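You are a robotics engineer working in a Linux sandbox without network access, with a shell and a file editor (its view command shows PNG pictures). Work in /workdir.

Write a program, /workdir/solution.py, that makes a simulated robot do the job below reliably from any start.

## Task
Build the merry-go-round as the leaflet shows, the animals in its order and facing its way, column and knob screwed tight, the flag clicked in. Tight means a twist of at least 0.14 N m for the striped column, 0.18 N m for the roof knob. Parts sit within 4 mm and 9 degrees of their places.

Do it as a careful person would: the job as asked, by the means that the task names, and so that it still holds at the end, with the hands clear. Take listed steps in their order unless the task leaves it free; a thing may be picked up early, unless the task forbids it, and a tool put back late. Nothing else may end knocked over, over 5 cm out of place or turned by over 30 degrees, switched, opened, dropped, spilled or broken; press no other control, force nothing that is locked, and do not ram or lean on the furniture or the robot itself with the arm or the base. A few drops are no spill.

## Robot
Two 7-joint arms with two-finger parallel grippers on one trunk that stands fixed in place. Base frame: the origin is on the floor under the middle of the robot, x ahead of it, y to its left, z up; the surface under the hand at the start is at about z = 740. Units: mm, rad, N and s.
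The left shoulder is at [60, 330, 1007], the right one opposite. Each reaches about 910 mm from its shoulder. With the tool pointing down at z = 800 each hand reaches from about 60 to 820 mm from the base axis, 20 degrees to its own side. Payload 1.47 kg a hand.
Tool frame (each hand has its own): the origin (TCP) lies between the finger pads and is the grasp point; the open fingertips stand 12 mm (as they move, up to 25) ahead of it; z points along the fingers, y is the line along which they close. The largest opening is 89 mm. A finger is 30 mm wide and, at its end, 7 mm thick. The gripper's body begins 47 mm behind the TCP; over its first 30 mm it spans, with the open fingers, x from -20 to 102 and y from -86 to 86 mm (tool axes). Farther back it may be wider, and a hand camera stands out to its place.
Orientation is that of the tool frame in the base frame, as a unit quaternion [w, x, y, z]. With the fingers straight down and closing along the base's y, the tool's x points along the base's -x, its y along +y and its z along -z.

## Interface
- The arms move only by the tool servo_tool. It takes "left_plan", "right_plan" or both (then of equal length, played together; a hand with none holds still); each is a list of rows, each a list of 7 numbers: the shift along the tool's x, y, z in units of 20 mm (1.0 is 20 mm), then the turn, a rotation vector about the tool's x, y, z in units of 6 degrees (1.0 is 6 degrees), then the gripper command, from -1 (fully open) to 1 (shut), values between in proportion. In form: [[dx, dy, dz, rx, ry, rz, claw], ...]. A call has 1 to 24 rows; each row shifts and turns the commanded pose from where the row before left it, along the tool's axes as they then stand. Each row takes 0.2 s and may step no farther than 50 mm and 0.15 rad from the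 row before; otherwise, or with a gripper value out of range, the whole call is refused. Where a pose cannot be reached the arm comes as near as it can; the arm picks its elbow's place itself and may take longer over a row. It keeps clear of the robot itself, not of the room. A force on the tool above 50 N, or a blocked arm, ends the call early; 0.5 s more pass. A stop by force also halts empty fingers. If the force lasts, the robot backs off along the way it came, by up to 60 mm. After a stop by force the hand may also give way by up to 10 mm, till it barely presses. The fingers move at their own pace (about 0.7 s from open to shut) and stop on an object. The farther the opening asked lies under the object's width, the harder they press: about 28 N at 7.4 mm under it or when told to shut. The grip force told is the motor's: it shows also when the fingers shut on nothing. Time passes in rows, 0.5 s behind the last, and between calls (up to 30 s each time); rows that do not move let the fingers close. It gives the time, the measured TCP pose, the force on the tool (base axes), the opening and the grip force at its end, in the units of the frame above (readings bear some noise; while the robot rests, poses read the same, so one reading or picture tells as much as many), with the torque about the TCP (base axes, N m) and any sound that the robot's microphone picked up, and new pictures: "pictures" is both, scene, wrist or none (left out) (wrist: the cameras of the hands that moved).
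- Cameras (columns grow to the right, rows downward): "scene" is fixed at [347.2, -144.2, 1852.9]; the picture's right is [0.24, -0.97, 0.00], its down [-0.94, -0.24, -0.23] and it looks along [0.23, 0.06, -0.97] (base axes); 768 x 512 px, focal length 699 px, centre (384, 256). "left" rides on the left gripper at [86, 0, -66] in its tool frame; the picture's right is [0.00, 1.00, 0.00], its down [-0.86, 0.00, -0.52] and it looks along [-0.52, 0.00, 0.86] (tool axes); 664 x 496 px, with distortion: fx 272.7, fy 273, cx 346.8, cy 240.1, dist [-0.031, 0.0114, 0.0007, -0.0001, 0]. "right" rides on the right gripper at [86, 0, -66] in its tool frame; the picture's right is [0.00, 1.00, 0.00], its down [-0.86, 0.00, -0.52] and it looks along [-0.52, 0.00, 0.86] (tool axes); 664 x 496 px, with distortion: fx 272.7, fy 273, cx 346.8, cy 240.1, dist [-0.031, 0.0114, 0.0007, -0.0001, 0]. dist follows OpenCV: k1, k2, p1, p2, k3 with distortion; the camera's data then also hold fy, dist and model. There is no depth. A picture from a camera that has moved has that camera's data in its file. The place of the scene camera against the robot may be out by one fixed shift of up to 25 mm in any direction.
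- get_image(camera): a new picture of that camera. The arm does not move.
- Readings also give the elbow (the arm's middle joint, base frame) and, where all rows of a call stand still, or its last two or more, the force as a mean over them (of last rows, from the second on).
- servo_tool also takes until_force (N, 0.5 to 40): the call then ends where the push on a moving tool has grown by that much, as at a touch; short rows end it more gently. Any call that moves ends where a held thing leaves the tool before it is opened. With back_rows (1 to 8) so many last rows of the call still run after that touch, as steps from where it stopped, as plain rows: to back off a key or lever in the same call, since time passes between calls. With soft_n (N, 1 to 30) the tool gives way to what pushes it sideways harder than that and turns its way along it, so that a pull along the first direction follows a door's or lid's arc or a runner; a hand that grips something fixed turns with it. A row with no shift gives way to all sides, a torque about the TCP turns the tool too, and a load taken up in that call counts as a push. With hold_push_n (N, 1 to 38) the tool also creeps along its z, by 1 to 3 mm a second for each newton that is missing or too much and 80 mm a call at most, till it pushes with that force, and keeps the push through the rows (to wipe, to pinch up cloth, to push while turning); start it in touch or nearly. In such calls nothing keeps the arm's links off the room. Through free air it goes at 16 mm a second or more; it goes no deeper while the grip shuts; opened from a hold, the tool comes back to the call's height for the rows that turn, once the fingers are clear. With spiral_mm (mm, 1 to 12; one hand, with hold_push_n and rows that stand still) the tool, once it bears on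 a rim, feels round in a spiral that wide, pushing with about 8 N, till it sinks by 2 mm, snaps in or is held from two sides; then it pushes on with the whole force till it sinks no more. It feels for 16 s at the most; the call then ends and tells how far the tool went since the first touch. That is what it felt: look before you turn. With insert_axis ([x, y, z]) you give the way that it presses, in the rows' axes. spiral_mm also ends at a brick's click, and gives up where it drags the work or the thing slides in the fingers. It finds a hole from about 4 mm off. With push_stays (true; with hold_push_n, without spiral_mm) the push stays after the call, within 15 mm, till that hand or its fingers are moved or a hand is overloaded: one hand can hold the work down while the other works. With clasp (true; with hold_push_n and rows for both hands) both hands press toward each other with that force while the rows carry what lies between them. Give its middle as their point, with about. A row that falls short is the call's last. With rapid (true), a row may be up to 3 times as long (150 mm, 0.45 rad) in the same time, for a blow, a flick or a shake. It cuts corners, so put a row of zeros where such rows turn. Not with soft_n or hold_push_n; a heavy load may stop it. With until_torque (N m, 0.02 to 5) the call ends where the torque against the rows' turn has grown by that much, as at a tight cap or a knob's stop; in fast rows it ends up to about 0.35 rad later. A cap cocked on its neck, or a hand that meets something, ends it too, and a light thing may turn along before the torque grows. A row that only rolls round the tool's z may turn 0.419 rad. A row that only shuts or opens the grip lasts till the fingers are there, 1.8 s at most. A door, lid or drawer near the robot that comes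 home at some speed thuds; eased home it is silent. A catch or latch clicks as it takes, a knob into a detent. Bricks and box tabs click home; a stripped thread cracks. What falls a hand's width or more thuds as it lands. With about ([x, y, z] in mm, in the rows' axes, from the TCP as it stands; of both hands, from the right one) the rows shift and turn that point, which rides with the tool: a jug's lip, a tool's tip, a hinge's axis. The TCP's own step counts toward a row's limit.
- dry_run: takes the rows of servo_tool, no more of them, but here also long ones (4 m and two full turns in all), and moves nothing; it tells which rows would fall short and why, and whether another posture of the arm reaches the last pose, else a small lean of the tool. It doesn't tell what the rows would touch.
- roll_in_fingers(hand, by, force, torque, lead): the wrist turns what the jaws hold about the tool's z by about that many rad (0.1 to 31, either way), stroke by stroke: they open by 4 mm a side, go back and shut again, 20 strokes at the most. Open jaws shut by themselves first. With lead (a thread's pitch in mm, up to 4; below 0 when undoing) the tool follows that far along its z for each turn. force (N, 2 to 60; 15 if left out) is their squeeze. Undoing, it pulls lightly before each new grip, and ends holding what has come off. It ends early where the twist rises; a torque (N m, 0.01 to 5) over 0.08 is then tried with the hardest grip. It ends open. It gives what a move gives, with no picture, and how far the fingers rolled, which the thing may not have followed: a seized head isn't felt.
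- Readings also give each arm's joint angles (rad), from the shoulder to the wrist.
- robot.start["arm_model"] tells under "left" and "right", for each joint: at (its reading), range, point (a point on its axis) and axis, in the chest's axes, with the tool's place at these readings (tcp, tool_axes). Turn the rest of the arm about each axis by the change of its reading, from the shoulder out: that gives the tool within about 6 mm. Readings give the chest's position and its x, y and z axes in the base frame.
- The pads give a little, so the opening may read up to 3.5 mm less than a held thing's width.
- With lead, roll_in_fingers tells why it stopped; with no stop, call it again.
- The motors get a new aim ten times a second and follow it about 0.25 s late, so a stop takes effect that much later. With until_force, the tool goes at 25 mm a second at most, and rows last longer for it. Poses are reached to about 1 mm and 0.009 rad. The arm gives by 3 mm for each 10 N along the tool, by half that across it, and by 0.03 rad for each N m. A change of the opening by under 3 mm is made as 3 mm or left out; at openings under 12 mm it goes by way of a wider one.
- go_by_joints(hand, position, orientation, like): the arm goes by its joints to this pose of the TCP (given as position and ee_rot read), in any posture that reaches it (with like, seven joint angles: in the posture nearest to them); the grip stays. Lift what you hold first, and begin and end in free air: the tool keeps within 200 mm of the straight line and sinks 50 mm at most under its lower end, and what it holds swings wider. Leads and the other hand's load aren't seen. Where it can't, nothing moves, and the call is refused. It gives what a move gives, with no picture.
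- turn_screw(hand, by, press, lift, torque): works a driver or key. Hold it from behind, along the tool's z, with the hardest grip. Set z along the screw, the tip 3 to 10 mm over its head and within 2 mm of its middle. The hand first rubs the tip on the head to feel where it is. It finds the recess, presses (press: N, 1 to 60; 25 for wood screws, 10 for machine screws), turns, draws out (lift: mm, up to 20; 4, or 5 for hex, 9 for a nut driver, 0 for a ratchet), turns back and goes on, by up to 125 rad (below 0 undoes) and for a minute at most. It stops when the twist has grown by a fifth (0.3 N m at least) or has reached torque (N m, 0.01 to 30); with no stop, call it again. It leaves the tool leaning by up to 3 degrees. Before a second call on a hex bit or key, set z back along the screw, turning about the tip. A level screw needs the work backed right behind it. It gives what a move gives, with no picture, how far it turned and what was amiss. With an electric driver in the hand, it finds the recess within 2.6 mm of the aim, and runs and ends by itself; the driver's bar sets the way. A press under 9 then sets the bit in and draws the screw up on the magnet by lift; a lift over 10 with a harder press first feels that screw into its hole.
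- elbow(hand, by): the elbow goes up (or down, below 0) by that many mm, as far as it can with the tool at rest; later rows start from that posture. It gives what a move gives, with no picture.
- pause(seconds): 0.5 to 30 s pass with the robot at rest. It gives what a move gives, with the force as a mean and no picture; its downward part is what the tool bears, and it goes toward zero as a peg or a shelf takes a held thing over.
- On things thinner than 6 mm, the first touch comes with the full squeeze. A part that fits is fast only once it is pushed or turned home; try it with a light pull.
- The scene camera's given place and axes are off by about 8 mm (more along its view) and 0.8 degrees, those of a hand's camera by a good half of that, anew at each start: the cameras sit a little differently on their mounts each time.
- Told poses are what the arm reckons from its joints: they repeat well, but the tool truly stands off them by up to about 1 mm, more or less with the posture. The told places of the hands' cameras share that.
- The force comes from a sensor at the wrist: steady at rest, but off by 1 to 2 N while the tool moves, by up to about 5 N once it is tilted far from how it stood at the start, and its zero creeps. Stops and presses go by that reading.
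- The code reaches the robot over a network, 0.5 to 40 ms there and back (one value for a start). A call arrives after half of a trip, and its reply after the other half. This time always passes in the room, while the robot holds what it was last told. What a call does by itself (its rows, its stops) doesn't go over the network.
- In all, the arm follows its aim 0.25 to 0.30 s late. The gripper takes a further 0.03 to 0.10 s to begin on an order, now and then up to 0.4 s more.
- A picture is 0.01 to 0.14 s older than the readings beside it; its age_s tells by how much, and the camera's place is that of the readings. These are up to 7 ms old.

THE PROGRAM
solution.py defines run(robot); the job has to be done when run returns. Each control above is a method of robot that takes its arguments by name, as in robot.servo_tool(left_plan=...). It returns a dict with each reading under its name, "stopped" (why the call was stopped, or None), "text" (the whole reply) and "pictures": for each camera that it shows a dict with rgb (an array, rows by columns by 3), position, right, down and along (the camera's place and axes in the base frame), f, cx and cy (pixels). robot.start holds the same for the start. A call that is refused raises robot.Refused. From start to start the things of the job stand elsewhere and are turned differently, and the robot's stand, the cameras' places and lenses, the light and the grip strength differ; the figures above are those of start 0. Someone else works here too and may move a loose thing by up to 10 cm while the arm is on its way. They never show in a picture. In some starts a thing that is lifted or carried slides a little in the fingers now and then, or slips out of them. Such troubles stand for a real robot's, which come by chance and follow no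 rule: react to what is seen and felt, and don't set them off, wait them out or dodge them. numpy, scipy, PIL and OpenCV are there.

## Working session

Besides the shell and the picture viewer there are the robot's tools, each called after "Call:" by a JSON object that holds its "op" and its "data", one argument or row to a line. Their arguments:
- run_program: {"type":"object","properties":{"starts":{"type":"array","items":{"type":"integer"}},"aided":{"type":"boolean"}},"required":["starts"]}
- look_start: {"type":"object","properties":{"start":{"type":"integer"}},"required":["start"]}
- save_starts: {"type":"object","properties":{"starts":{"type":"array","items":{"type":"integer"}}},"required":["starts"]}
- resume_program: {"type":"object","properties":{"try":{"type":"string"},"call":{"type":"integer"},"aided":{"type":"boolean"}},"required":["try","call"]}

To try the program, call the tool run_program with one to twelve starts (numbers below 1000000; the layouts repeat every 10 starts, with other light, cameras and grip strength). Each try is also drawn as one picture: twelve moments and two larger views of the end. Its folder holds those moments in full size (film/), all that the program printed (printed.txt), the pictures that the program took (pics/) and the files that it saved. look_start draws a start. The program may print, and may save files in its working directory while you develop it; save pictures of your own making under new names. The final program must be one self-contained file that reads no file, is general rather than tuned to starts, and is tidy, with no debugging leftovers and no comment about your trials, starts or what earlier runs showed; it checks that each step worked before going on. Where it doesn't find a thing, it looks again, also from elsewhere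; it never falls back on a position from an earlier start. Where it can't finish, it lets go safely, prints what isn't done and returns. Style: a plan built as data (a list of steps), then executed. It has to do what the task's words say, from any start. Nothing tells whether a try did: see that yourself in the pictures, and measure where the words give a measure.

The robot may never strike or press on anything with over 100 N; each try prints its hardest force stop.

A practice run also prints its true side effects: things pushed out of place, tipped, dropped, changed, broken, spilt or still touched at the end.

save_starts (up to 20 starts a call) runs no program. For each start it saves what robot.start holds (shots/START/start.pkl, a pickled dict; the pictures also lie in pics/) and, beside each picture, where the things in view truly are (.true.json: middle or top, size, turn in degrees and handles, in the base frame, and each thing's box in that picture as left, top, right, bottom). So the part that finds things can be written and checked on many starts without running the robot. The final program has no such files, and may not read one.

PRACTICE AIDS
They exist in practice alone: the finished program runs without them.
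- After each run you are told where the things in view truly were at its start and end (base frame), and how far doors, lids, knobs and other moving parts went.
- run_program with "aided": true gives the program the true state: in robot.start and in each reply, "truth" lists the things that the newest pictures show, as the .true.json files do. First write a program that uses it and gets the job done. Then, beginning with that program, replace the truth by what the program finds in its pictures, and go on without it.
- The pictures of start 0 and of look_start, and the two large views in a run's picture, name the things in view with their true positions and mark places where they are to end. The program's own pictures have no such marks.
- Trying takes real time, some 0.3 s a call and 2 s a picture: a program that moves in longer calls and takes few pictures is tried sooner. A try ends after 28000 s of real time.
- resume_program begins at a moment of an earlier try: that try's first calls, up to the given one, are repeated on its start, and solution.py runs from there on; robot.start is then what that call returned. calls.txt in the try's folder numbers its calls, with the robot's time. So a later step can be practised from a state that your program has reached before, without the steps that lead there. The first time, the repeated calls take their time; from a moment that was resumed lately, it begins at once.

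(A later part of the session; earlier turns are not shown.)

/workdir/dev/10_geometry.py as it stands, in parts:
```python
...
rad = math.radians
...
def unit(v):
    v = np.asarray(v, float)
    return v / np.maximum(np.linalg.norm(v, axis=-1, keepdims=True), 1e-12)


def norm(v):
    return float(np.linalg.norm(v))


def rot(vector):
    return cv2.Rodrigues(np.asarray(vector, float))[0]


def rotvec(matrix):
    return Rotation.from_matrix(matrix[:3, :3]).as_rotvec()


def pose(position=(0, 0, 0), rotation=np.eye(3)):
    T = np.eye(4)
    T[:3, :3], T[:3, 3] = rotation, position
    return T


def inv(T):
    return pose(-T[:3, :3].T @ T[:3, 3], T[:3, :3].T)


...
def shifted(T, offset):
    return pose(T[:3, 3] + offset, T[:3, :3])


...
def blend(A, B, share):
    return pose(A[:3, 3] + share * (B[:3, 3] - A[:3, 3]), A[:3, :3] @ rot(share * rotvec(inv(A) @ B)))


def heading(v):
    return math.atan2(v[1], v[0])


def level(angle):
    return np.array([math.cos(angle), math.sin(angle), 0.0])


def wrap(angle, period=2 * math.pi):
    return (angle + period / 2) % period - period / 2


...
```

```bash
cd /workdir; cat dev/10_geometry.py dev/lib1.py dev/x.sh
```

```text
"""Builds the toy merry-go-round that the leaflet shows.

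Every part is known by its shape and colour.  The hand cameras are calibrated on the parts themselves, each part is
measured again right before it is gripped and while it is held, and each step is checked before the next begins.
Lengths are in mm, poses are 4 x 4 matrices in the robot's base frame.
"""
import itertools
import math
from dataclasses import dataclass, field

import cv2
import numpy as np
from scipy.spatial.transform import Rotation

rad = math.radians
X, Y, Z = np.eye(3)
TABLE_Z = 740.0


# ---------------------------------------------------------------------------------------------------- poses

def unit(v):
    v = np.asarray(v, float)
    return v / np.maximum(np.linalg.norm(v, axis=-1, keepdims=True), 1e-12)


def norm(v):
    return float(np.linalg.norm(v))


def rot(vector):
    return cv2.Rodrigues(np.asarray(vector, float))[0]


def rotvec(matrix):
    return Rotation.from_matrix(matrix[:3, :3]).as_rotvec()


def pose(position=(0, 0, 0), rotation=np.eye(3)):
    T = np.eye(4)
    T[:3, :3], T[:3, 3] = rotation, position
    return T


def inv(T):
    return pose(-T[:3, :3].T @ T[:3, 3], T[:3, :3].T)


def apply(T, points):
    return np.asarray(points, float) @ T[:3, :3].T + T[:3, 3]


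def shifted(T, offset):
    return pose(T[:3, 3] + offset, T[:3, :3])


def turned(T, vector, point):
    """T after a turn by the rotation vector about the point."""
    R = rot(vector)
    return pose(point - R @ point, R) @ T


def blend(A, B, share):
    return pose(A[:3, 3] + share * (B[:3, 3] - A[:3, 3]), A[:3, :3] @ rot(share * rotvec(inv(A) @ B)))


def heading(v):
    return math.atan2(v[1], v[0])


def level(angle):
    return np.array([math.cos(angle), math.sin(angle), 0.0])


def wrap(angle, period=2 * math.pi):
    return (angle + period / 2) % period - period / 2


def angle_between(a, b):
    return math.acos(np.clip(unit(a) @ unit(b), -1, 1))


import pickle
def log(*a):
    with open('log.txt','a') as f: print(*a,file=f)
DOWN=np.diag([-1.,1,-1])
def down(psi,tilt=0,az=0):
    return rot(level(rad(az+90))*rad(-tilt))@rot(Z*rad(psi+180))@DOWN
def claw(gap): return float(np.clip(1-gap/44.45,-1,1))
class H:
    def __init__(s,robot,name):
        s.r=robot; s.n=name; s.last=robot.start; s.c=1 if s.last[name+'_grasp_force']>10 else claw(s.gap); s.sh=np.array([60,330 if name=='left' else -330,1007.])
    @property
    def T(s):
        w,x,y,z=s.last[s.n+'_ee_rot']; return pose(s.last[s.n+'_position'],Rotation.from_quat([x,y,z,w]).as_matrix())
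    @property
    def gap(s): return s.last[s.n+'_finger_gap']
    def say(s,tag,T=None):
        l=s.last;n=s.n
        extra=[x for x in l['text'].split('\n') if not x.startswith(('left_','right_','chest','time')) and 'joints allow' not in x and not x.startswith(('pictures','truth'))]
        log(tag,n[0],'t',l['time'],l[n+'_position'],'' if T is None else ('err',(s.T[:3,3]-T[:3,3]).round(1).tolist(),(1000*rotvec(s.T@inv(T))).round().tolist()),'F',l[n+'_contact_force'],'M',l[n+'_torque'],'gap',s.gap,l[n+'_grasp_force'],*extra)
    def rows(s,T,step=45,rstep=0.14):
        A=s.T; n=max(1,math.ceil(norm(T[:3,3]-A[:3,3])/step),math.ceil(norm(rotvec(inv(A)@T))/rstep)); o=[]
        for i in range(n):
            D=inv(blend(A,T,i/n))@blend(A,T,(i+1)/n); o.append([*map(float,D[:3,3]/20),*map(float,rotvec(D)/rad(6)),s.c])
        return o
    def servo(s,rows,tag='',T=None,**k):
        for i in range(0,len(rows),24):
            s.last=s.r.servo_tool(**{s.n+'_plan':rows[i:i+24]},**k)
            if s.last['stopped']: break
        if tag or s.last['stopped'] or 'reach' in s.last['text']: s.say(tag,T)
    def move(s,T,tag='',step=45,**k): s.servo(s.rows(T,step),tag,T,**k)
    def by(s,d,tag='',**k): s.move(shifted(s.T,d),tag,**k)
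    def settle(s,T,tag=''):
        s.move(T); s.move(T); s.move(T,tag)
    def grip(s,gap,tag=''): s.c=claw(gap); s.servo([[0]*6+[s.c]],tag)
    def still(s,n,tag='',**k): s.servo([[0]*6+[s.c]]*n,tag,**k)
    def travel(s,T,z=1010):
        A=s.T; A2=shifted(A,Z*max(0,z-A[2,3])); B=shifted(T,Z*max(0,z-T[2,3])); s.move(A2)
        rel=lambda T:(lambda az:az+wrap(heading(T[:3,0]+0.01*T[:3,2])-az))(heading(T[:3,3]-s.sh))
        a,b=rel(A2),rel(B)
        if abs(a-b)>2.5: s.move(pose((A2[:3,3]+B[:3,3])/2,down(math.degrees(a+b)/2)))
        s.move(B); s.move(T)
    def az(s,p): return math.degrees(heading(np.array(p)-s.sh))
    def psi(s,p,psi,per=180): az=s.az(p); return az+wrap(psi-az,per)
    def pic(s,name,cam=None):
        cam=cam or s.n; r=s.r.get_image(camera=cam); p=r['pictures'][cam]
        pickle.dump(dict(p,tool=s.T,gap=s.gap),open(name+'.pkl','wb')); cv2.imwrite(name+'.png',p['rgb'][...,::-1]); return r
def truth(r,name): return [t for t in r['truth'] if name in t['name']]
#!/bin/bash
# experiment build: lib + stdin
cd /workdir; cat dev/10_geometry.py dev/lib1.py - > solution.py
```

```bash
cd /workdir; cat dev/20_mesh.py dev/25_models.py; cat dev/animals.txt
```

```text
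# ---------------------------------------------------------------------------------------------------- shapes

def lathe(profile, sides=48, phase=0.0):
    """Faces of a body of revolution; the profile (radius, height) runs from the bottom round the outside to the top."""
    angles = (np.arange(sides + 1) + phase) * 2 * math.pi / sides
    rings = [np.c_[r * np.cos(angles), r * np.sin(angles), np.full(sides + 1, z)] for r, z in profile]
    return [np.array([a[k], a[k + 1], b[k + 1], b[k]]) for a, b in zip(rings, rings[1:]) for k in range(sides)]


def bar(profile):
    """Like lathe, with a square section; the profile gives half widths."""
    return lathe([(r * math.sqrt(2), z) for r, z in profile], 4, 0.5)


def slab(outline, thickness):
    """Faces of an outline (x, z; anticlockwise) drawn out along y."""
    near, far = (np.array([(x, y, z) for x, z in outline], float) for y in (-thickness / 2, thickness / 2))
    return [near, far[::-1]] + [np.array([near[k], near[k - 1], far[k - 1], far[k]]) for k in range(len(near))]


def square_rim(corners):
    """The rim of an upright square hole (corners anticlockwise from above) as edges."""
    corners = np.array(corners, float)
    top = unit(np.cross(corners[2] - corners[0], corners[3] - corners[1]))
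    return [(corners[k - 1], corners[k], top, unit(np.cross(Z, corners[k] - corners[k - 1]))) for k in range(4)]


class Shape:
    """A polyhedron, kept as points along its edges (to match with pictures) and as triangles (to see what it hides)."""

    def __init__(self, faces, rims=()):
        sides, triangles, normals = {}, [], []
        for face in faces:
            normal = unit(np.cross(face, np.roll(face, -1, 0)).sum(0))
            keys = [tuple(np.round(p, 3)) for p in face]
            for k in range(len(face)):
                if keys[k - 1] != keys[k]:
                    sides.setdefault(frozenset((keys[k - 1], keys[k])), [face[k - 1], face[k]]).append(normal)
                if k > 1 and len({keys[0], keys[k - 1], keys[k]}) == 3:
                    triangles.append((face[0], face[k - 1], face[k]))
                    normals.append(normal)
        edges = [(*e[:3], e[-1]) for e in sides.values()]
        samples = []
        for number, (a, b, n1, n2) in enumerate(edges + list(rims)):
            count = max(1, round(norm(b - a) / 1.5))
            samples += [(*(a + (b - a) * (k + 0.5) / count), *unit(b - a), *n1, *n2, number >= len(edges))
                        for k in range(count)]
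        samples = np.array(samples)
        self.cloud = samples[np.unique(np.round(samples[:, :3] / 4), axis=0, return_index=True)[1], :3]
        bend = (samples[:, 6:9] * samples[:, 9:12]).sum(1)
        samples, bend = samples[bend < 0.9999], bend[bend < 0.9999]
        self.points, self.tangents, self.normals1, self.normals2 = (samples[:, k:k + 3] for k in (0, 3, 6, 9))
        self.sharp, self.rim = bend < 0.8, samples[:, 12] > 0
        self.triangles, self.normals = np.array(triangles), np.array(normals)
        self.corners = np.unique(np.round(self.triangles.reshape(-1, 3), 3), axis=0)
        self.middle = (self.corners.min(0) + self.corners.max(0)) / 2
        self.radius = float(np.linalg.norm(self.corners - self.middle, axis=1).max())


OUTLINES = {  # side views of the animals: x forward from the square hole, z up from the feet
    'pony': [(-23.6, 0), (-15.2, 0), (-13, 16), (15.2, 16), (18.2, 0), (26.4, 0), (26.4, 6), (24.8, 20.6), (26.8, 26.6),
             (25.8, 33.6), (28.8, 44.8), (36, 43.2), (38.4, 45.4), (38.8, 48.2), (30.6, 58.6), (27.2, 61.2),
             (23.4, 61.8), (22, 66), (19.8, 66), (19.2, 57.5), (11.6, 40), (-13.4, 40), (-22.4, 37), (-33.4, 33),
             (-35.4, 30), (-35, 16.6), (-32.8, 14.4), (-30, 16), (-28.6, 25), (-26.8, 26.8), (-25.2, 25.4),
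             (-23.4, 18)],
    'elephant': [(-23.6, 0), (-10.4, 0), (-10.2, 16), (14.4, 16), (14.6, 0), (25.8, 0), (26, 26.4), (31, 30.4),
                 (38.6, 43.6), (37.8, 58.4), (35.6, 60.6), (33, 59.4), (32, 49.6), (30, 48.8), (26, 51), (22.2, 51),
                 (18.2, 49.8), (13.2, 47), (-9.8, 47), (-16, 46.2), (-21, 43.4), (-25.4, 37.4), (-26.8, 30.6),
                 (-26, 25.6), (-24.2, 22.4)],
    'rabbit': [(-26.2, 0), (-14.6, 0), (-11, 16), (16.2, 16), (19.2, 0), (27.4, 0), (27.2, 5.6), (24, 21.6),
               (23.8, 30.6), (31.6, 32.4), (34.4, 34.8), (34.8, 38.6), (32.6, 43.2), (26.6, 47.6), (21.6, 49.4),
               (18.8, 60), (15, 66.6), (11.5, 65.6), (11.8, 56.6), (14.6, 47.2), (11.4, 39), (5.4, 39.6),
               (-11.6, 43.8), (-19.6, 41.6), (-25.2, 37.6), (-30.4, 37), (-33, 33.6), (-33, 30.2), (-30.4, 27.6),
               (-26.6, 26.8), (-25.4, 21.6)],
    'lion': [(-24.2, 0), (-14.2, 0), (-12, 16), (15.2, 16), (17.4, 0), (27.2, 0), (26.6, 9.8), (24.6, 24.8),
             (26.8, 31.4), (34, 29.8), (35.4, 33.4), (38.6, 35.4), (39, 41.4), (34, 45.8), (34.6, 52.4), (26, 51.4),
             (24.4, 56.4), (22.4, 57), (19.8, 50.6), (13, 50), (13, 43.6), (7.6, 41.6), (7.4, 37.8), (-16.4, 37.8),
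             (-21.6, 36.8), (-26.2, 41.8), (-25.6, 50.2), (-28.6, 53.2), (-32.6, 52.2), (-33.4, 46.8), (-32.2, 40.8),
             (-24.8, 32.2), (-25.4, 25.8), (-23.8, 19.8)],
}

HOLE_RADIUS = 65.5          # of the ring of square holes in the platform
PLATFORM_TOP = 15.0
BELLY = 16.0                # height of an animal's belly over its feet


def base_shape(p=(100, 12, 91, 30, 9, 69.5, 6.5, 72.5, 4, 86.5)):
    R,z1,r2,z2,ra,za,rc,zc,rs,zs=p
    return Shape(lathe([(0, 0), (R, 0), (R, z1), (r2, z2), (0, z2)], 64)
                 + lathe([(ra, z2), (ra, za), (rc, zc), (rs, zc), (rs, zs - 1), (rs - 1, zs), (0, zs)], 24))


def ring_shape(outer, bore, height=8):
    return Shape(lathe([(bore, 0), (outer, 0), (outer, height), (bore, height), (bore, 0)]))


def platform_shape(p=(91, 15, 21, 32.5, 9.4, 65.5, 5.2)):
    R,zt,rh,zh,rb,H,hh=p
    corners = np.array([(H + x * hh, y * hh, zt) for x, y in ((1, -1), (1, 1), (-1, 1), (-1, -1))])
    rims = [edge for k in range(4) for edge in square_rim(corners @ rot(Z * k * math.pi / 2).T)]
    return Shape(lathe([(rb, 0), (R, 0), (R, zt), (rh, zt), (rh, zh), (rb, zh), (rb, 0)], 64), rims)


def roof_shape(p=(96, 10, 18, 33, 46, 4.75)):
    R,zr,rh,zc,zh,rb=p
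    return Shape(lathe([(rb, 0), (R, 0), (R, zr), (rh, zc), (rh, zh), (rb, zh), (rb, 0)], 60))


def column_shape(p=(16, 90, 4, 153)):
    R,h,r,H=p
    return Shape(lathe([(0, 0), (R, 0), (R, h), (r, h), (r, H - 1), (r - 1, H), (0, H)], 32))


def knob_shape(p=(14.8, 21, 11, 26, 3.3)):
    R,h,r,H,rb=p
    return Shape(lathe([(0, 0), (R, 0), (R, h), (r, H), (rb, H), (rb, H - 8), (0, H - 8)], 36))


def pole_shape(p=(5, 9, 36, 44, 114)):
    w,R,z0,z1,H=p
    return Shape(bar([(0, 0), (w, 0), (w, H), (0, H)]) + lathe([(0, z0), (R, z0), (R, z1), (0, z1)], 24))


def flag_shape(p=(2.6, 8, 9.5, 27.5, 61, 42, 60, 33.5)):
    r,R,z0,z1,H,p0,p1,tip=p
    return Shape(lathe([(0, 0), (r, 0), (r, z0), (R, z0), (R, z1), (r, z1), (r, H), (0, H)], 24)
                 + slab([(r, p0), (tip, (p0 + p1) / 2), (r, p1)], 1.5))


def animal_shape(outline, half=5.25, shift=0):
    x, z = np.array([p for p in outline if abs(p[0]) < 14 and 30 < p[1] < 47.1][::-1]).T
    corners = [(a * half + shift, b * half, np.interp(a * half, x, z)) for a, b in ((1, -1), (1, 1), (-1, 1), (-1, -1))]
    return Shape(slab(outline, 20), square_rim(corners))


OUTLINES = {  # side views of the animals: x forward from the square hole, z up from the feet
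    'pony': [(-23.6, 0), (-15.2, 0), (-13, 16), (15.2, 16), (18.2, 0), (26.4, 0), (26.4, 6), (24.8, 20.6), (26.8, 26.6),
             (25.8, 33.6), (28.8, 44.8), (36, 43.2), (38.4, 45.4), (38.8, 48.2), (30.6, 58.6), (27.2, 61.2),
             (23.4, 61.8), (22, 66), (19.8, 66), (19.2, 57.5), (11.6, 40), (-13.4, 40), (-22.4, 37), (-33.4, 33),
             (-35.4, 30), (-35, 16.6), (-32.8, 14.4), (-30, 16), (-28.6, 25), (-26.8, 26.8), (-25.2, 25.4),
             (-23.4, 18)],
    'elephant': [(-23.6, 0), (-10.4, 0), (-10.2, 16), (14.4, 16), (14.6, 0), (25.8, 0), (26, 26.4), (31, 30.4),
                 (38.6, 43.6), (37.8, 58.4), (35.6, 60.6), (33, 59.4), (32, 49.6), (30, 48.8), (26, 51), (22.2, 51),
                 (18.2, 49.8), (13.2, 47), (-9.8, 47), (-16, 46.2), (-21, 43.4), (-25.4, 37.4), (-26.8, 30.6),
                 (-26, 25.6), (-24.2, 22.4)],
    'rabbit': [(-26.2, 0), (-14.6, 0), (-11, 16), (16.2, 16), (19.2, 0), (27.4, 0), (27.2, 5.6), (24, 21.6),
               (23.8, 30.6), (31.6, 32.4), (34.4, 34.8), (34.8, 38.6), (32.6, 43.2), (26.6, 47.6), (21.6, 49.4),
               (18.8, 60), (15, 66.6), (11.5, 65.6), (11.8, 56.6), (14.6, 47.2), (11.4, 39), (5.4, 39.6),
               (-11.6, 43.8), (-19.6, 41.6), (-25.2, 37.6), (-30.4, 37), (-33, 33.6), (-33, 30.2), (-30.4, 27.6),
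               (-26.6, 26.8), (-25.4, 21.6)],
    'lion': [(-24.2, 0), (-14.2, 0), (-12, 16), (15.2, 16), (17.4, 0), (27.2, 0), (26.6, 9.8), (24.6, 24.8),
             (26.8, 31.4), (34, 29.8), (35.4, 33.4), (38.6, 35.4), (39, 41.4), (34, 45.8), (34.6, 52.4), (26, 51.4),
             (24.4, 56.4), (22.4, 57), (19.8, 50.6), (13, 50), (13, 43.6), (7.6, 41.6), (7.4, 37.8), (-16.4, 37.8),
             (-21.6, 36.8), (-26.2, 41.8), (-25.6, 50.2), (-28.6, 53.2), (-32.6, 52.2), (-33.4, 46.8), (-32.2, 40.8),
             (-24.8, 32.2), (-25.4, 25.8), (-23.8, 19.8)],
}
```

View /workdir/start0/pics/000_scene.png

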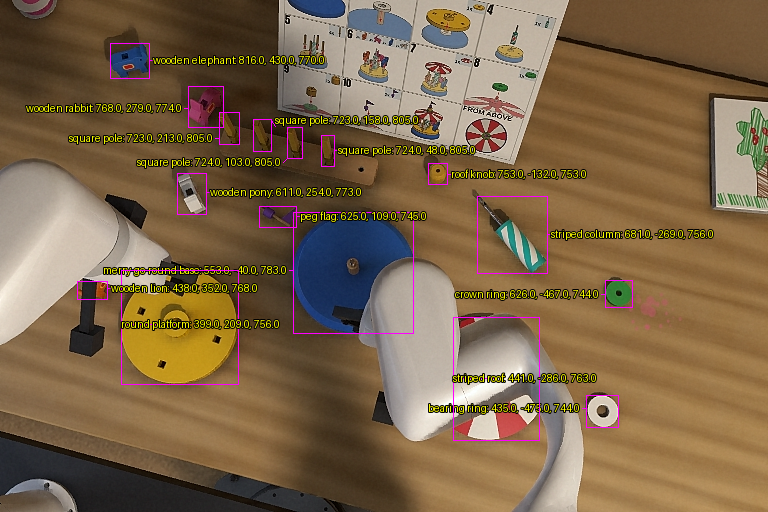

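```bash
cd /workdir; tail -n +95 solution.py; cat runs/008_start2/log.txt | cut -c1-260; tail -8 runs/008_start2/calls.txt | cut -c1-200; ls runs/008_start2 runs/008_start2/film; cat tmp/v.py tmp/fit0.py tmp/cal5.py
```

```text
        w,x,y,z=s.last[s.n+'_ee_rot']; return pose(s.last[s.n+'_position'],Rotation.from_quat([x,y,z,w]).as_matrix())
    @property
    def gap(s): return s.last[s.n+'_finger_gap']
    def say(s,tag,T=None):
        l=s.last;n=s.n
        extra=[x for x in l['text'].split('\n') if not x.startswith(('left_','right_','chest','time')) and 'joints allow' not in x and not x.startswith(('pictures','truth'))]
        log(tag,n[0],'t',l['time'],l[n+'_position'],'' if T is None else ('err',(s.T[:3,3]-T[:3,3]).round(1).tolist(),(1000*rotvec(s.T@inv(T))).round().tolist()),'F',l[n+'_contact_force'],'M',l[n+'_torque'],'gap',s.gap,l[n+'_grasp_force'],*extra)
    def rows(s,T,step=45,rstep=0.14):
        A=s.T; n=max(1,math.ceil(norm(T[:3,3]-A[:3,3])/step),math.ceil(norm(rotvec(inv(A)@T))/rstep)); o=[]
        for i in range(n):
            D=inv(blend(A,T,i/n))@blend(A,T,(i+1)/n); o.append([*map(float,D[:3,3]/20),*map(float,rotvec(D)/rad(6)),s.c])
        return o
    def servo(s,rows,tag='',T=None,**k):
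        for i in range(0,len(rows),24):
            s.last=s.r.servo_tool(**{s.n+'_plan':rows[i:i+24]},**k)
            if s.last['stopped']: break
        if tag or s.last['stopped'] or 'reach' in s.last['text']: s.say(tag,T)
    def move(s,T,tag='',step=45,**k): s.servo(s.rows(T,step),tag,T,**k)
    def by(s,d,tag='',**k): s.move(shifted(s.T,d),tag,**k)
    def settle(s,T,tag=''):
        s.move(T); s.move(T); s.move(T,tag)
    def grip(s,gap,tag=''): s.c=claw(gap); s.servo([[0]*6+[s.c]],tag)
    def still(s,n,tag='',**k): s.servo([[0]*6+[s.c]]*n,tag,**k)
    def travel(s,T,z=1010):
        A=s.T; A2=shifted(A,Z*max(0,z-A[2,3])); B=shifted(T,Z*max(0,z-T[2,3])); s.move(A2)
        rel=lambda T:(lambda az:az+wrap(heading(T[:3,0]+0.01*T[:3,2])-az))(heading(T[:3,3]-s.sh))
        a,b=rel(A2),rel(B)
        if abs(a-b)>2.5: s.move(pose((A2[:3,3]+B[:3,3])/2,down(math.degrees(a+b)/2)))
        s.move(B); s.move(T)
    def az(s,p): return math.degrees(heading(np.array(p)-s.sh))
    def psi(s,p,psi,per=180): az=s.az(p); return az+wrap(psi-az,per)
    def pic(s,name,cam=None):
        cam=cam or s.n; r=s.r.get_image(camera=cam); p=r['pictures'][cam]
        pickle.dump(dict(p,tool=s.T,gap=s.gap),open(name+'.pkl','wb')); cv2.imwrite(name+'.png',p['rgb'][...,::-1]); return r
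def truth(r,name): return [t for t in r['truth'] if name in t['name']]
def run(robot):
    L,R=H(robot,'left'),H(robot,'right'); T=lambda n:truth(robot.start,n)[0]
    L.travel(pose([400,350,1050],down(0)))
    B=np.array([*T('base')['centre'][:2],740.])
    c=np.array(T('bearing')['centre']); G=pose([*c[:2],765],down(0))
    R.grip(70); R.travel(shifted(G,Z*40),900); R.say('arrive',shifted(G,Z*40))
    for i in range(3): R.move(shifted(G,Z*40),'again')
    for d in (0.2,0.4,0.6,0.8): R.move(shifted(G,Z*40+X*d),'fine')
    for i in range(2): R.still(1,'still')
    R.move(G,'down',step=15); R.grip(0,'grip')
    P=pose(B+Z*(25+92),down(30)); R.travel(P,900); R.settle(P,'over')
    R.by(-Z*65,'ring',until_force=4); R.grip(60); R.by(Z*70)
    R.travel(pose([400,-350,1000],down(0)))
    c=np.array(T('platform')['centre']); G=pose([*c[:2],783],down(0))
    L.grip(70); L.travel(shifted(G,Z*40),900); L.move(G,'down',step=15); L.grip(0,'grip'); L.by(Z*100); L.still(3,'weight')
    P=pose(B+Z*(43+92),down(-30)); L.travel(P,900); L.settle(P,'over')
    L.by(-Z*57,'plat',until_force=5); L.grip(60); L.by(Z*60); L.pic('plat_on')
    L.travel(pose([400,350,1000],down(0)))
    # column, tilted grasp
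    t=T('column'); a=level(rad(t['yaw'])); foot=np.array(t['centre'])-76.5*a
    C=pose(foot,np.c_[-Z,np.cross(a,-Z),a])
    z=unit(-a*math.sin(rad(30))-Z*math.cos(rad(30))); y=np.cross(Z,a); 
    log('col',t)
    R.pic('scene','scene')
arrive r t 16.5 [397.2, -479.2, 805.5] ('err', [0.2, -0.2, 0.5], [-2.0, 0.0, 0.0]) F [0.0, -0.2, 0.2] M [0.02, -0.01, 0.0] gap 69.9 0.0
again r t 17.2 [397.1, -479.5, 804.1] ('err', [0.1, -0.5, -0.9], [-4.0, -2.0, 2.0]) F [0.2, -0.3, 0.3] M [0.04, 0.02, -0.01] gap 69.9 0.2
again r t 18.0 [397.4, -478.3, 805.6] ('err', [0.4, 0.7, 0.6], [6.0, -4.0, -8.0]) F [0.1, -0.1, 0.2] M [0.0, 0.01, 0.0] gap 69.9 0.1
again r t 18.8 [396.3, -479.3, 805.4] ('err', [-0.7, -0.3, 0.4], [-2.0, 6.0, 0.0]) F [0.2, 0.2, 0.2] M [-0.03, 0.04, -0.01] gap 69.9 0.1
fine r t 19.6 [397.6, -478.6, 804.4] ('err', [0.4, 0.4, -0.6], [-2.0, -2.0, 0.0]) F [0.0, -0.3, 0.2] M [0.04, -0.02, 0.0] gap 69.9 0.1
fine r t 20.3 [397.6, -479.5, 805.4] ('err', [0.2, -0.5, 0.4], [-2.0, -4.0, 0.0]) F [0.0, -0.6, 0.3] M [0.08, 0.0, 0.0] gap 69.9 0.0
fine r t 21.1 [397.2, -478.6, 804.6] ('err', [-0.4, 0.4, -0.4], [6.0, 6.0, 0.0]) F [0.0, 0.0, 0.0] M [0.0, 0.0, 0.0] gap 69.9 0.1
fine r t 21.9 [397.6, -479.1, 804.9] ('err', [-0.2, -0.1, -0.1], [-4.0, -4.0, 0.0]) F [0.2, 0.0, 0.3] M [0.0, 0.03, 0.0] gap 69.9 0.0
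still r t 22.6 [397.6, -479.1, 804.8]  F [0.0, 0.0, 0.3] M [0.0, 0.0, 0.0] gap 69.9 0.1
still r t 23.4 [397.6, -479.1, 804.8]  F [0.0, 0.0, 0.3] M [-0.01, -0.01, 0.0] gap 69.9 0.1
down r t 24.6 [397.1, -478.7, 765.0] ('err', [0.1, 0.3, 0.0], [0.0, 8.0, 0.0]) F [-0.2, 0.0, 0.0] M [-0.01, -0.03, 0.0] gap 69.9 0.1
grip r t 26.3 [396.6, -478.6, 765.1]  F [0.1, 0.2, 0.2] M [-0.03, 0.01, 0.0] gap 47.5 27.7
over r t 35.0 [589.9, -30.6, 855.9] ('err', [-0.1, -0.6, -1.1], [-7.0, 2.0, -8.0]) F [-0.1, 0.0, -0.3] M [-0.01, -0.01, 0.0] gap 47.5 27.8
ring r t 36.8 [589.3, -30.6, 835.7] ('err', [-0.6, 0.0, 44.8], [2.0, 1.0, -0.0]) F [0.0, -0.3, 0.0] M [0.04, -0.01, -0.01] gap 47.5 27.8 stopped in row 1 (right hand): the force on the tool changed by as much as was asked; the commanded pose now lies on the ro
down l t 50.0 [440.9, 199.5, 782.6] ('err', [-0.1, 0.5, -0.4], [2.0, -4.0, 2.0]) F [-0.2, -0.1, -0.1] M [0.0, -0.04, 0.0] gap 69.9 0.0
grip l t 51.7 [440.6, 199.7, 782.9]  F [-1.5, -0.6, 0.4] M [-0.27, -0.06, -0.09] gap 41.6 27.3
weight l t 54.2 [440.6, 199.7, 882.9]  F [-0.5, -0.4, -2.4] M [0.06, -0.08, -0.01] gap 41.6 27.6
over l t 60.2 [590.1, -29.7, 874.8] ('err', [0.1, 0.3, -0.2], [-6.0, 8.0, -0.0]) F [-0.1, -0.3, -2.8] M [0.05, -0.01, 0.0] gap 41.6 28.0
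plat l t 63.2 [590.1, -29.6, 823.1] ('err', [0.0, 0.1, 5.3], [0.0, 0.0, 0.0]) F [-0.5, -0.2, -1.9] M [0.05, -0.07, 0.0] gap 41.6 27.6 stopped in row 2 (left hand): the force on the tool changed by as much as was asked; the commanded pose now lies on the row's 
col {'name': 'striped column', 'centre': [720.0, -510.0, 756.0], 'size': [32.0, 32.0, 153.0], 'yaw': 16.0, 'tilt': 90, 'foot_top_z': [740.0, 772.0]}
47 63.2 s servo_tool
48 64.4 s servo_tool
49 65.3 s servo_tool
50 65.4 s get_image
51 67.4 s servo_tool
52 70.1 s servo_tool
53 71.6 s servo_tool
54 71.7 s get_image
runs/008_start2:
calls.txt
film
film.png
log.txt
pics
plat_on.pkl
plat_on.png
printed.txt
scene.pkl
scene.png
solution.py

runs/008_start2/film:
00_0s.png
01_7s.png
02_17s.png
03_23s.png
04_30s.png
05_37s.png
06_49s.png
07_54s.png
08_59s.png
09_65s.png
10_72s.png
11_72s.png
import pickle,numpy as np,cv2
from scipy.spatial.transform import Rotation as Rot
class View:
    def __init__(s,p,m=None):
        if isinstance(p,str): p=pickle.load(open(p,'rb'))
        s.p=p; s.rgb=p['rgb']; R=np.array([p['right'],p['down'],p['along']],float).T
        s.R0=Rot.from_matrix(R).as_matrix(); s.c0=np.array(p['position'],float); s.mount(np.zeros(6) if m is None else m)
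        s.K=np.array([[p['f'],0,p['cx']],[0,p.get('fy',p['f']),p['cy']],[0,0,1]]); s.dist=np.array(p.get('dist',np.zeros(5)),float)
    def mount(s,m): s.c=s.c0+s.R0@m[:3]; s.R=s.R0@Rot.from_rotvec(m[3:]).as_matrix()
    def project(s,P):
        q=(np.asarray(P,float)-s.c)@s.R; x=q[...,0]/q[...,2];y=q[...,1]/q[...,2]; k1,k2,p1,p2,_=s.dist; r=x*x+y*y; g=1+k1*r+k2*r*r
        return np.stack([s.K[0,0]*(x*g+2*p1*x*y+p2*(r+2*x*x))+s.K[0,2],s.K[1,1]*(y*g+p1*(r+2*y*y)+2*p2*x*y)+s.K[1,2]],-1)
    def ortho(s,o,ex,ey,xr,yr,res=0.2,grid=10,gamma=0.7):
        xs=np.arange(xr[0],xr[1],res);ys=np.arange(yr[1],yr[0],-res)
        P=np.array(o)+xs[None,:,None]*np.array(ex)+ys[:,None,None]*np.array(ey)
        uv=s.project(P).astype(np.float32)
        im=cv2.remap(s.rgb[...,::-1].copy(),uv[...,0],uv[...,1],cv2.INTER_CUBIC); im=(255*(im/255.)**gamma).astype(np.uint8)
        ov=im.copy()
        if grid:
            for x in range(int(np.ceil(xr[0]/grid))*grid,int(xr[1]),grid):
                u=int(round((x-xr[0])/res)); cv2.line(ov,(u,0),(u,len(ys)),(255,255,0),1); cv2.putText(im,str(x),(u+2,12),0,0.4,(0,0,255));cv2.putText(ov,str(x),(u+2,12),0,0.4,(0,0,255))
            for y in range(int(np.ceil(yr[0]/grid))*grid,int(yr[1]),grid):
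                u=int(round((yr[1]-y)/res)); cv2.line(ov,(0,u),(len(xs),u),(255,255,0),1); cv2.putText(im,str(y),(2,u-2),0,0.4,(0,0,255));cv2.putText(ov,str(y),(2,u-2),0,0.4,(0,0,255))
        return cv2.addWeighted(im,0.7,ov,0.3,0)
def tile(ims,cols,out='/workdir/tmp/a.png'):
    H=max(i.shape[0] for i in ims);W=max(i.shape[1] for i in ims)
    ims=[cv2.copyMakeBorder(i,0,H-i.shape[0],0,W-i.shape[1],0) for i in ims]
    while len(ims)%cols: ims.append(np.zeros_like(ims[0]))
    cv2.imwrite(out,np.vstack([np.hstack(ims[i:i+cols]) for i in range(0,len(ims),cols)]))
# dev: plain gradient fitter with shape parameters
import sys,glob,time; sys.path.insert(0,'/workdir/tmp')
for f in ('10_geometry','20_mesh','25_models'): exec(open(f'/workdir/dev/{f}.py').read())
from v import View,tile,pickle
GAMMA=1.0
def hidden(tri,nrm,q,tol=1.0):
    front=(tri[:,0]*nrm).sum(1)<0; a,b,c=tri[front].transpose(1,0,2)
    e=[q@np.cross(*k).T for k in ((a,b),(b,c),(c,a))]; s=e[0]+e[1]+e[2]; vol=(a*np.cross(b,c)).sum(1)
    inside=(e[0]*e[1]>0)&(e[1]*e[2]>0); t=vol/np.where(s==0,1e-9,s)
    return ((inside&(t>0)&(t<1-tol/np.linalg.norm(q,axis=1)[:,None]))*-np.sign(vol)).sum(1)>0
def samples(v,sh,T):
    C=inv(pose(v.c,v.R))@T; eye=inv(C)[:3,3]; d=unit(eye-sh.points)
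    f1=(d*sh.normals1).sum(1);f2=(d*sh.normals2).sum(1)
    use=((f1*f2<0)&((np.maximum(f1,f2)>0.12)|~sh.sharp))|(sh.sharp&(np.minimum(f1,f2)>0.25))|(sh.rim&(f1>0.2))
    use&=~(sh.rim&(f1<0.2))
    i=np.flatnonzero(use); q=apply(C,sh.points[i]); uv=v.project(apply(T,sh.points[i]))
    ok=(q[:,2]>20)&(uv[:,0]>8)&(uv[:,0]<655)&(uv[:,1]>8)&(uv[:,1]<300); i=i[ok];q=q[ok]
    return i[~hidden(apply(C,sh.triangles),sh.normals@C[:3,:3].T,q)]
def measure(v,P,Tn,r):
    uv=v.project(P); t=unit(v.project(P+0.1*Tn)-uv); n=np.c_[t[:,1],-t[:,0]]
    s=np.arange(-r-1,r+1.01,0.5); img=(v.rgb.astype(np.float32)/255)**GAMMA*255
    pts=uv[:,None,None]+s[None,:,None,None]*n[:,None,None]+np.array([-1,0,1])[None,None,:,None]*t[:,None,None]
    pts=pts.astype(np.float32).reshape(len(P),-1,2)
    c=cv2.remap(img,pts[...,0],pts[...,1],cv2.INTER_CUBIC).reshape(len(P),len(s),3,3).mean(2)
    g=np.linalg.norm(c[:,4:]-c[:,:-4],axis=2); ss=s[2:-2]; k=g.argmax(1)
    ok=(k>0)&(k<len(ss)-1)&(g.max(1)>8); k=k.clip(1,len(ss)-2); j=np.arange(len(k)); a,b,c=g[j,k-1],g[j,k],g[j,k+1]
    return ok,n,(n*uv).sum(1)+ss[k]+0.25*(a-c)/np.minimum(a-2*b+c,-1e-6),np.minimum(b/30,1)
from scipy.optimize import least_squares
def fitshape(make,p0,psig,obs,rs=(4,3,2,2,1.5),jit=0.5):
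    """obs: list of (view,T,sigma6)"""
    p=np.array(p0,float); xs=np.zeros((len(obs),6))
    def TT(T,x): return pose(T[:3,3]+x[:3],rot(x[3:])@T[:3,:3])
    for r in rs:
        sh=make(p); D=np.stack([(make(p+1e-5*np.eye(len(p))[k]).points-sh.points)/1e-5 if psig[k]>1e-3 else 0*sh.points for k in range(len(p))],-1); M=[]
        for (v,T,sg),x in zip(obs,xs):
            T=TT(T,x); i=samples(v,sh,T)
            if len(i)==0: M.append((i,np.zeros((0,2)),np.zeros(0),np.zeros(0))); continue
            ok,n,d,w=measure(v,apply(T,sh.points[i]),sh.tangents[i]@T[:3,:3].T,r); M.append((i[ok],n[ok],d[ok],w[ok]))
        def res(y):
            o=[];dp=y[:len(p)]-p
            for (v,T,sg),x,(i,n,d,w) in zip(obs,y[len(p):].reshape(-1,6),M):
                o+=[w*((v.project(apply(TT(T,x),sh.points[i]+D[i]@dp))*n).sum(1)-d),x/sg]
            return np.concatenate(o+[(y[:len(p)]-p0)/np.array(psig)*0.5])
        y=least_squares(res,np.r_[p,xs.ravel()],loss='soft_l1',f_scale=r/6,x_scale=np.r_[psig,np.concatenate([o[2] for o in obs])]).x; p=y[:len(p)]+1.7e-4; xs=y[len(p):].reshape(-1,6)
    print(make.__name__,p.round(2).tolist(),'mad',np.median(abs(res(y))).round(2),'shift',xs[:,:3].mean(0).round(2))
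    return make(p),[(v,TT(T,x)) for (v,T,sg),x in zip(obs,xs)]
def overlay(v,sh,T,size=380):
    uv=v.project(apply(T,sh.points[samples(v,sh,T)])); lo,hi=uv.min(0),uv.max(0); c=(lo+hi)/2; k=size/((hi-lo).max()+16)
    A=np.array([[k,0,size/2-k*c[0]],[0,k,size/2-k*c[1]]]); im=cv2.warpAffine(v.rgb[...,::-1].copy(),A,(size,size),flags=cv2.INTER_CUBIC)
    for u in (uv*k+A[:,2]).round().astype(int): cv2.circle(im,tuple(u.tolist()),1,(255,255,0),-1)
    return im
# rough calibration + dims for start 5 from circles (dev)
import sys,glob; sys.path.insert(0,'/workdir/tmp')
from v import *
from scipy.optimize import least_squares
from scipy.ndimage import map_coordinates
def measure(v,P,Tn,r):
    uv=v.project(P); t=v.project(P+0.1*Tn)-uv; t/=np.linalg.norm(t,axis=1)[:,None]; n=np.c_[t[:,1],-t[:,0]]
    s=np.arange(-r-1,r+1.01,0.25); img=v.rgb.astype(np.float32)
    pts=uv[:,None,None]+s[None,:,None,None]*n[:,None,None]+np.array([-1,0,1])[None,None,:,None]*t[:,None,None]
    pts=pts.astype(np.float32).reshape(len(P),-1,2)
    c=cv2.remap(img,pts[...,0],pts[...,1],cv2.INTER_CUBIC).reshape(len(P),len(s),3,3).mean(2)
    g=np.linalg.norm(c[:,8:]-c[:,:-8],axis=2); ss=s[4:-4]; k=g.argmax(1)
    ok=(k>0)&(k<len(ss)-1)&(g.max(1)>20)&(uv[:,0]>8)&(uv[:,0]<655)&(uv[:,1]>8)&(uv[:,1]<295)
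    return ok,n,(n*uv).sum(1)+ss[k]
def run(files,curves,x0,sig,names):
    V=[View(f) for f in files]; x=np.r_[np.zeros(6),x0]; s=np.r_[5,5,5,.01,.01,.01,sig]; xp=x.copy()
    for r in (10,8,6,4,3,2,2):
        obs=[]
        for v in V:
            v.mount(x[:6]); P,Tn,N=curves(x[6:]); ok,n,d=measure(v,P,Tn,r); ok&=((v.c-P)*N).sum(1)>0.15*np.linalg.norm(v.c-P,axis=1); obs.append((ok,n,d))
        def res(x):
            P=curves(x[6:])[0]; o=[]
            for v,(ok,n,d) in zip(V,obs):
                v.mount(x[:6]); o.append(((v.project(P[ok])*n[ok]).sum(1)-d[ok]))
            return np.concatenate(o+[(x-xp)/s*0.5])
        x=least_squares(res,x,loss='cauchy',f_scale=r/5,x_scale=s).x
    e=res(x); print(len(e),'mad',np.median(abs(e)).round(3),x[:3].round(2),np.degrees(x[3:6]).round(2)); print(dict(zip(names,x[6:].round(2).tolist())))
    return x,V
def circ(x,y,r,z,n=90,nr=0,nz=1):
    a=np.arange(n)*2*np.pi/n; c=np.c_[np.cos(a),np.sin(a),0*a]
    return c*r+[x,y,740+z],np.c_[-c[:,1],c[:,0],0*a],c*nr+[0,0,nz]
def cat(*L): return [np.vstack(k) for k in zip(*L)]
def sq(x,y,yaw,h,z):
    o=[]
    for k in range(4):
        e=np.array([np.cos(yaw+k*np.pi/2),np.sin(yaw+k*np.pi/2),0]);t=np.array([-e[1],e[0],0])
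        P=np.array([x,y,740+z])+h*e+np.linspace(-3,3,4)[:,None]*t; o.append((P,P*0+t,P*0+[0,0,1]))
    return cat(*o)
def plat(p):
    x,y,yaw,R,zt,rh,hr,H,hh,zh=p; yaw=np.radians(yaw)
    return cat(circ(x,y,R,zt),circ(x,y,hr,zh,40),circ(x,y,rh,zh,30),*[sq(x+H*np.cos(yaw+k*np.pi/2),y+H*np.sin(yaw+k*np.pi/2),yaw,hh,zt) for k in range(4)])
def roof(p):
    x,y,R,zr,hr,zh,rh,cx,cy,cr,cz,ch,bx,by,br,bz=p
    return cat(circ(x,y,R,zr,120),circ(x,y,hr,zh,40),circ(x,y,rh,zh,20),circ(cx,cy,cr,cz,30),circ(cx,cy,ch,cz,12),circ(bx,by,br,bz,30))
if __name__=='__main__':
    d='/workdir/runs/006_start5/'
    xl,V=run(sorted(glob.glob(d+'cal_left*.pkl'))+[d+'top_rabbit.pkl',d+'side_rabbit.pkl'],plat,[570,187,-3,91,15,9,20,65,5.5,33],[1,1,2,1,3,1,2,4,1,1],'x y yaw R zt rh hr H hh zh'.split())
    xr,V2=run(sorted(glob.glob(d+'cal_right*.pkl')),roof,[599,-286,96,11,18,46,4.5,429,-85,21,8,4.5,354,-335,24,8],[1,1,1,3,1,1,1,1,1,1,1,1,1,1,1,1],'x y R zr hr zh rh cx cy cr cz ch bx by br bz'.split())
    np.save(d+'m.npy',[xl[:6],xr[:6]])
    ims=[]
    for v,f,x in [(V[0],plat,xl),(V[4],plat,xl),(V2[0],roof,xr),(V2[4],roof,xr)]:
        im=cv2.resize(v.rgb[:330,150:550,::-1],None,fx=2,fy=2,interpolation=cv2.INTER_CUBIC)
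        for u in v.project(f(x[6:])[0]):
            if abs(u).max()<2000: cv2.circle(im,tuple(((u-[150,0]+.5)*2-.5).round().astype(int).tolist()),1,(255,255,0),-1)
        ims.append(im)
    tile(ims,2)
```

```bash
cd /workdir; python3 - <<'E'
import json,glob,numpy as np
for s in range(10):
    T={}
    for f in glob.glob(f'shots/{s}/pics/*.true.json'):
        d=json.load(open(f)); d=d if isinstance(d,list) else d.get('things',d)
        for t in d: T[(t['name'],tuple(t['centre']))]=t
    o=[]
    for (n,c),t in sorted(T.items()):
        if 'pole' in n or 'wooden' in n: continue
        dl=np.hypot(c[0]-60,c[1]-330);dr=np.hypot(c[0]-60,c[1]+330)
        k=n.split()[-1] if 'ring' not in n else n.split()[0]
        o.append(f"{k}({c[0]:.0f},{c[1]:.0f}"+(f",y{t['yaw']:.0f}" if k in('column','flag') else '')+(f",L{dl:.0f},R{dr:.0f})" if k in('base','flag','column') else ')'))
    print(s,*o)
E
cat > dev/lib1.py <<'E'
import pickle
def log(*a):
    with open('log.txt','a') as f: print(*a,file=f)
DOWN=np.diag([-1.,1,-1])
def down(psi,tilt=0,az=0):
    return rot(level(rad(az+90))*rad(-tilt))@rot(Z*rad(psi+180))@DOWN
def claw(gap): return float(np.clip(1-gap/44.45,-1,1))
def frame(z,y): z=unit(z); y=unit(y); return np.c_[np.cross(y,z),y,z]
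class H:
    def __init__(s,robot,name):
        s.r=robot; s.n=name; s.last=robot.start; s.c=1 if s.last[name+'_grasp_force']>10 else claw(s.gap); s.sh=np.array([60,330 if name=='left' else -330,1007.]); s.cmd=s.T
    @property
    def T(s):
        w,x,y,z=s.last[s.n+'_ee_rot']; return pose(s.last[s.n+'_position'],Rotation.from_quat([x,y,z,w]).as_matrix())
    @property
    def gap(s): return s.last[s.n+'_finger_gap']
    def say(s,tag,T=None):
        l=s.last;n=s.n
        extra=[x.split('; the commanded pose')[0] for x in l['text'].split('\n') if not x.startswith(('left_','right_','chest','time')) and 'joints allow' not in x and not x.startswith(('pictures','truth'))]
        log(tag,n[0],'t',l['time'],l[n+'_position'],'' if T is None else ('err',(s.T[:3,3]-T[:3,3]).round(1).tolist(),(1000*rotvec(s.T@inv(T))).round().astype(int).tolist()),'F',l[n+'_contact_force'],'M',l[n+'_torque'],'gap',s.gap,l[n+'_grasp_force'],*extra)
    def rows(s,T,step=45,rstep=0.14):
        A=s.cmd; n=max(1,math.ceil(norm(T[:3,3]-A[:3,3])/step),math.ceil(norm(rotvec(inv(A)@T))/rstep)); o=[]
        for i in range(n):
            D=inv(blend(A,T,i/n))@blend(A,T,(i+1)/n); o.append([*map(float,D[:3,3]/20),*map(float,rotvec(D)/rad(6)),s.c])
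        return o
    def servo(s,rows,tag='',T=None,**k):
        for i in range(0,len(rows),24):
            s.last=s.r.servo_tool(**{s.n+'_plan':rows[i:i+24]},**k)
            if s.last['stopped']: break
        odd=s.last['stopped'] or 'reach' in s.last['text']
        if T is not None: s.cmd=T
        if odd or k or norm(s.cmd[:3,3]-s.T[:3,3])>3: s.cmd=s.T
        if tag or odd: s.say(tag,T)
    def call(s,f,tag='',**k):
        s.last=getattr(s.r,f)(hand=s.n,**k); s.cmd=s.T; s.c=1 if s.last[s.n+'_grasp_force']>10 else claw(s.gap); s.say(tag)
    def joints(s,T,tag='',**k):
        x,y,z,w=Rotation.from_matrix(T[:3,:3]).as_quat(); s.call('go_by_joints',tag,position=T[:3,3].tolist(),orientation=[w,x,y,z],**k)
    def move(s,T,tag='',step=45,**k): s.servo(s.rows(T,step),tag,T,**k)
    def by(s,d,tag='',**k): s.move(shifted(s.cmd,d),tag,**k)
    def grip(s,gap,tag=''): s.c=claw(gap); s.servo([[0]*6+[s.c]],tag)
    def still(s,n,tag='',**k): s.servo([[0]*6+[s.c]]*n,tag,**k)
    def travel(s,T,z=1010):
        A=s.cmd; A2=shifted(A,Z*max(0,z-A[2,3])); B=shifted(T,Z*max(0,z-T[2,3])); s.move(A2)
        rel=lambda T:(lambda az:az+wrap(heading(T[:3,0]+0.01*T[:3,2])-az))(heading(T[:3,3]-s.sh))
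        a,b=rel(A2),rel(B)
        if abs(a-b)>2.5 and abs(A2[2,2])>.9 and abs(B[2,2])>.9: s.move(pose((A2[:3,3]+B[:3,3])/2,down(math.degrees(a+b)/2)))
        s.move(B); s.move(T)
    def az(s,p): return math.degrees(heading(np.array(p)-s.sh))
    def psi(s,p,psi,per=180): az=s.az(p); return az+wrap(psi-az,per)
    def pic(s,name,cam=None):
        cam=cam or s.n; r=s.r.get_image(camera=cam); p=r['pictures'][cam]
        pickle.dump(dict(p,tool=s.T,gap=s.gap),open(name+'.pkl','wb')); cv2.imwrite(name+'.png',p['rgb'][...,::-1]); return r
def truth(r,name): return [t for t in r['truth'] if name in t['name']]
E
dev/x.sh <<'E'
def run(robot):
    L,R=H(robot,'left'),H(robot,'right'); T=lambda n:truth(robot.start,n)[0]
    B=np.array([590,-30,740.]); log(T('base'))
    t=T('column'); a=level(rad(t['yaw'])); foot=np.array(t['centre'])-76.5*a
    C=pose(foot,np.c_[-Z,np.cross(a,-Z),a])
    G=pose(foot+a*60+Z*9,frame(-Z,np.cross(a,Z)))   # camera toward rod
    log(G[:3,0])
    R.grip(60); R.travel(shifted(G,Z*50),900); R.move(G,'down',step=15); R.grip(0,'grip'); R.by(Z*150); R.still(3,'weight'); R.pic('col_hand')
    hold=inv(G)@C
    az=rad(R.az(B)); P=pose(B+Z*(72.5+40+60)-level(az)*9,frame(level(az),np.cross(Z,level(az))))
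    log(P[:3,0],(P@hold)[:3].round(2))
    R.move(shifted(P,Z*60),'over'); R.move(P,'over'); log(R.last['right_joint angles'],R.last['right_elbow'])
    S=pose(B+[-130,130,110],down(-45,50,-45)); L.travel(S,950); L.pic('s1')
    R.by(-Z*45,'stud',until_force=5); r=L.pic('s2'); log(truth(r,'column'))
    R.still(10,'push',hold_push_n=8,insert_axis=[-1 if P[2,0]>0 else 1,0,0],spiral_mm=3); r=L.pic('s3'); log(truth(r,'column'))
    R.grip(60); R.still(5); r=L.pic('s4'); log(truth(r,'column'))
E
```

```text
0 bearing(435,-475) crown(626,-467) base(553,-40,L616,R572) flag(625,109,y-18,L607,R716) knob(753,-132) platform(399,209) column(681,-269,y53,L863,R624) roof(441,-286)
1 bearing(731,-269) crown(493,-465) base(612,-51,L671,R619) flag(446,-97,y-78,L576,R451) knob(345,-158) platform(522,197) column(829,-334,y-112,L1016,R769) roof(575,-270)
2 bearing(397,-479) crown(496,-504) base(590,-30,L641,R609) flag(610,-253,y-82,L801,R555) knob(758,-280) platform(441,199) column(720,-510,y16,L1068,R684) roof(455,-274)
3 bearing(631,-487) crown(589,-580) base(588,-67,L661,R590) flag(433,-76,y-55,L551,R451) knob(759,-222) platform(558,169) column(442,-221,y-83,L670,R397) roof(596,-323)
4 bearing(523,-451) crown(644,-510) base(554,-33,L613,R576) flag(742,-212,y108,L871,R692) knob(712,-341) platform(579,196) column(695,-129,y-89,L784,R666) roof(516,-269)
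5 bearing(354,-335) crown(429,-85) base(590,-30,L641,R609) flag(771,-238,y157,L910,R717) knob(728,-430) platform(570,187) column(411,-396,y120,L806,R357) roof(599,-286)
6 bearing(800,-312) crown(380,-336) base(517,-13,L571,R556) flag(744,-133,y-40,L826,R712) knob(713,-238) platform(419,234) column(827,-462,y10,L1103,R778) roof(550,-263)
7 bearing(714,-581) crown(830,-412) base(623,-166,L750,R586) flag(673,160,y123,L636,R785) knob(401,-231) platform(482,76) column(638,-449,y-94,L970,R590) roof(424,-479)
8 bearing(755,-482) crown(573,-452) base(580,-52,L645,R590) flag(728,-66,y162,L777,R718) knob(747,-205) platform(599,216) column(394,-428,y4,L828,R348) roof(555,-289)
9 bearing(748,-104) crown(742,-423) base(530,76,L534,R621) flag(650,321,y158,L590,R879) knob(531,-114) platform(448,370) column(730,70,y-110,L719,R780) roof(539,-305)
```

Call:
{"op": "resume_program", "data": {
  "try": "008_start2",
  "call": 54,
  "aided": true
}}

```text
start 2: the program ran to its end; ended at 116 s after 22 calls; force stops 0; side effects: merry column is still touched; picture: runs/009_start2/film.png
truly, at the start (base frame, mm): merry-go-round base middle [590.0, -30.0, 783.0], turned -90.0 degrees; bearing ring middle [397.0, -479.0, 744.0], turned -77.0 degrees; round platform middle [441.0, 199.0, 756.0], turned 76.0 degrees; square pole middle [737.0, 344.0, 805.0], turned -86.0 degrees; wooden pony middle [339.0, 419.0, 773.0], turned 170.0 degrees; square pole middle [741.0, 290.0, 805.0], turned -86.0 degrees; wooden elephant middle [455.0, 372.0, 770.0], turned -151.0 degrees; square pole middle [745.0, 235.0, 805.0], turned -86.0 degrees; wooden rabbit middle [624.0, 416.0, 774.0], turned -179.0 degrees; square pole middle [748.0, 180.0, 805.0], turned -86.0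 degrees; wooden lion middle [642.0, 118.0, 768.0], turned -161.0 degrees; striped roof middle [455.0, -274.0, 763.0], turned -113.0 degrees; crown ring middle [496.0, -504.0, 744.0], turned -100.0 degrees; striped column middle [720.0, -510.0, 756.0], turned 16.0 degrees; roof knob middle [758.0, -280.0, 753.0], turned 30.0 degrees; peg flag middle [610.0, -253.0, 745.0], turned -82.0 degrees
truly, at the end (base frame, mm): merry-go-round base middle [590.0, -30.0, 783.0], turned -90.0 degrees; round platform middle [591.0, -30.0, 796.0], turned 47.0 degrees; square pole middle [737.0, 344.0, 805.0], turned -86.0 degrees; square pole middle [741.0, 290.0, 805.0], turned -86.0 degrees; wooden elephant middle [455.0, 372.0, 770.0], turned -151.0 degrees; square pole middle [745.0, 235.0, 805.0], turned -86.0 degrees; wooden rabbit middle [624.0, 416.0, 774.0], turned -179.0 degrees; square pole middle [748.0, 180.0, 805.0], turned -86.0 degrees; wooden lion middle [642.0, 118.0, 768.0], turned -161.0 degrees; striped roof middle [455.0, -274.0, 763.0], turned -113.0 degrees; crown ring middle [496.0, -504.0, 744.0], turned -100.0 degrees; striped column middle [569.0, -52.0, 898.0], turned -163.0 degrees; roof knob middle [758.0, -280.0, 753.0], turned 30.0 degrees; peg flag middle [610.0, -253.0, 745.0], turned -82.0 degrees; pole holder middle [745.0, 235.0, 751.0], turned -86.0 degrees; merry-go-round leaflet middle [920.0, 15.0, 873.0], turned -96.0 degrees
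```

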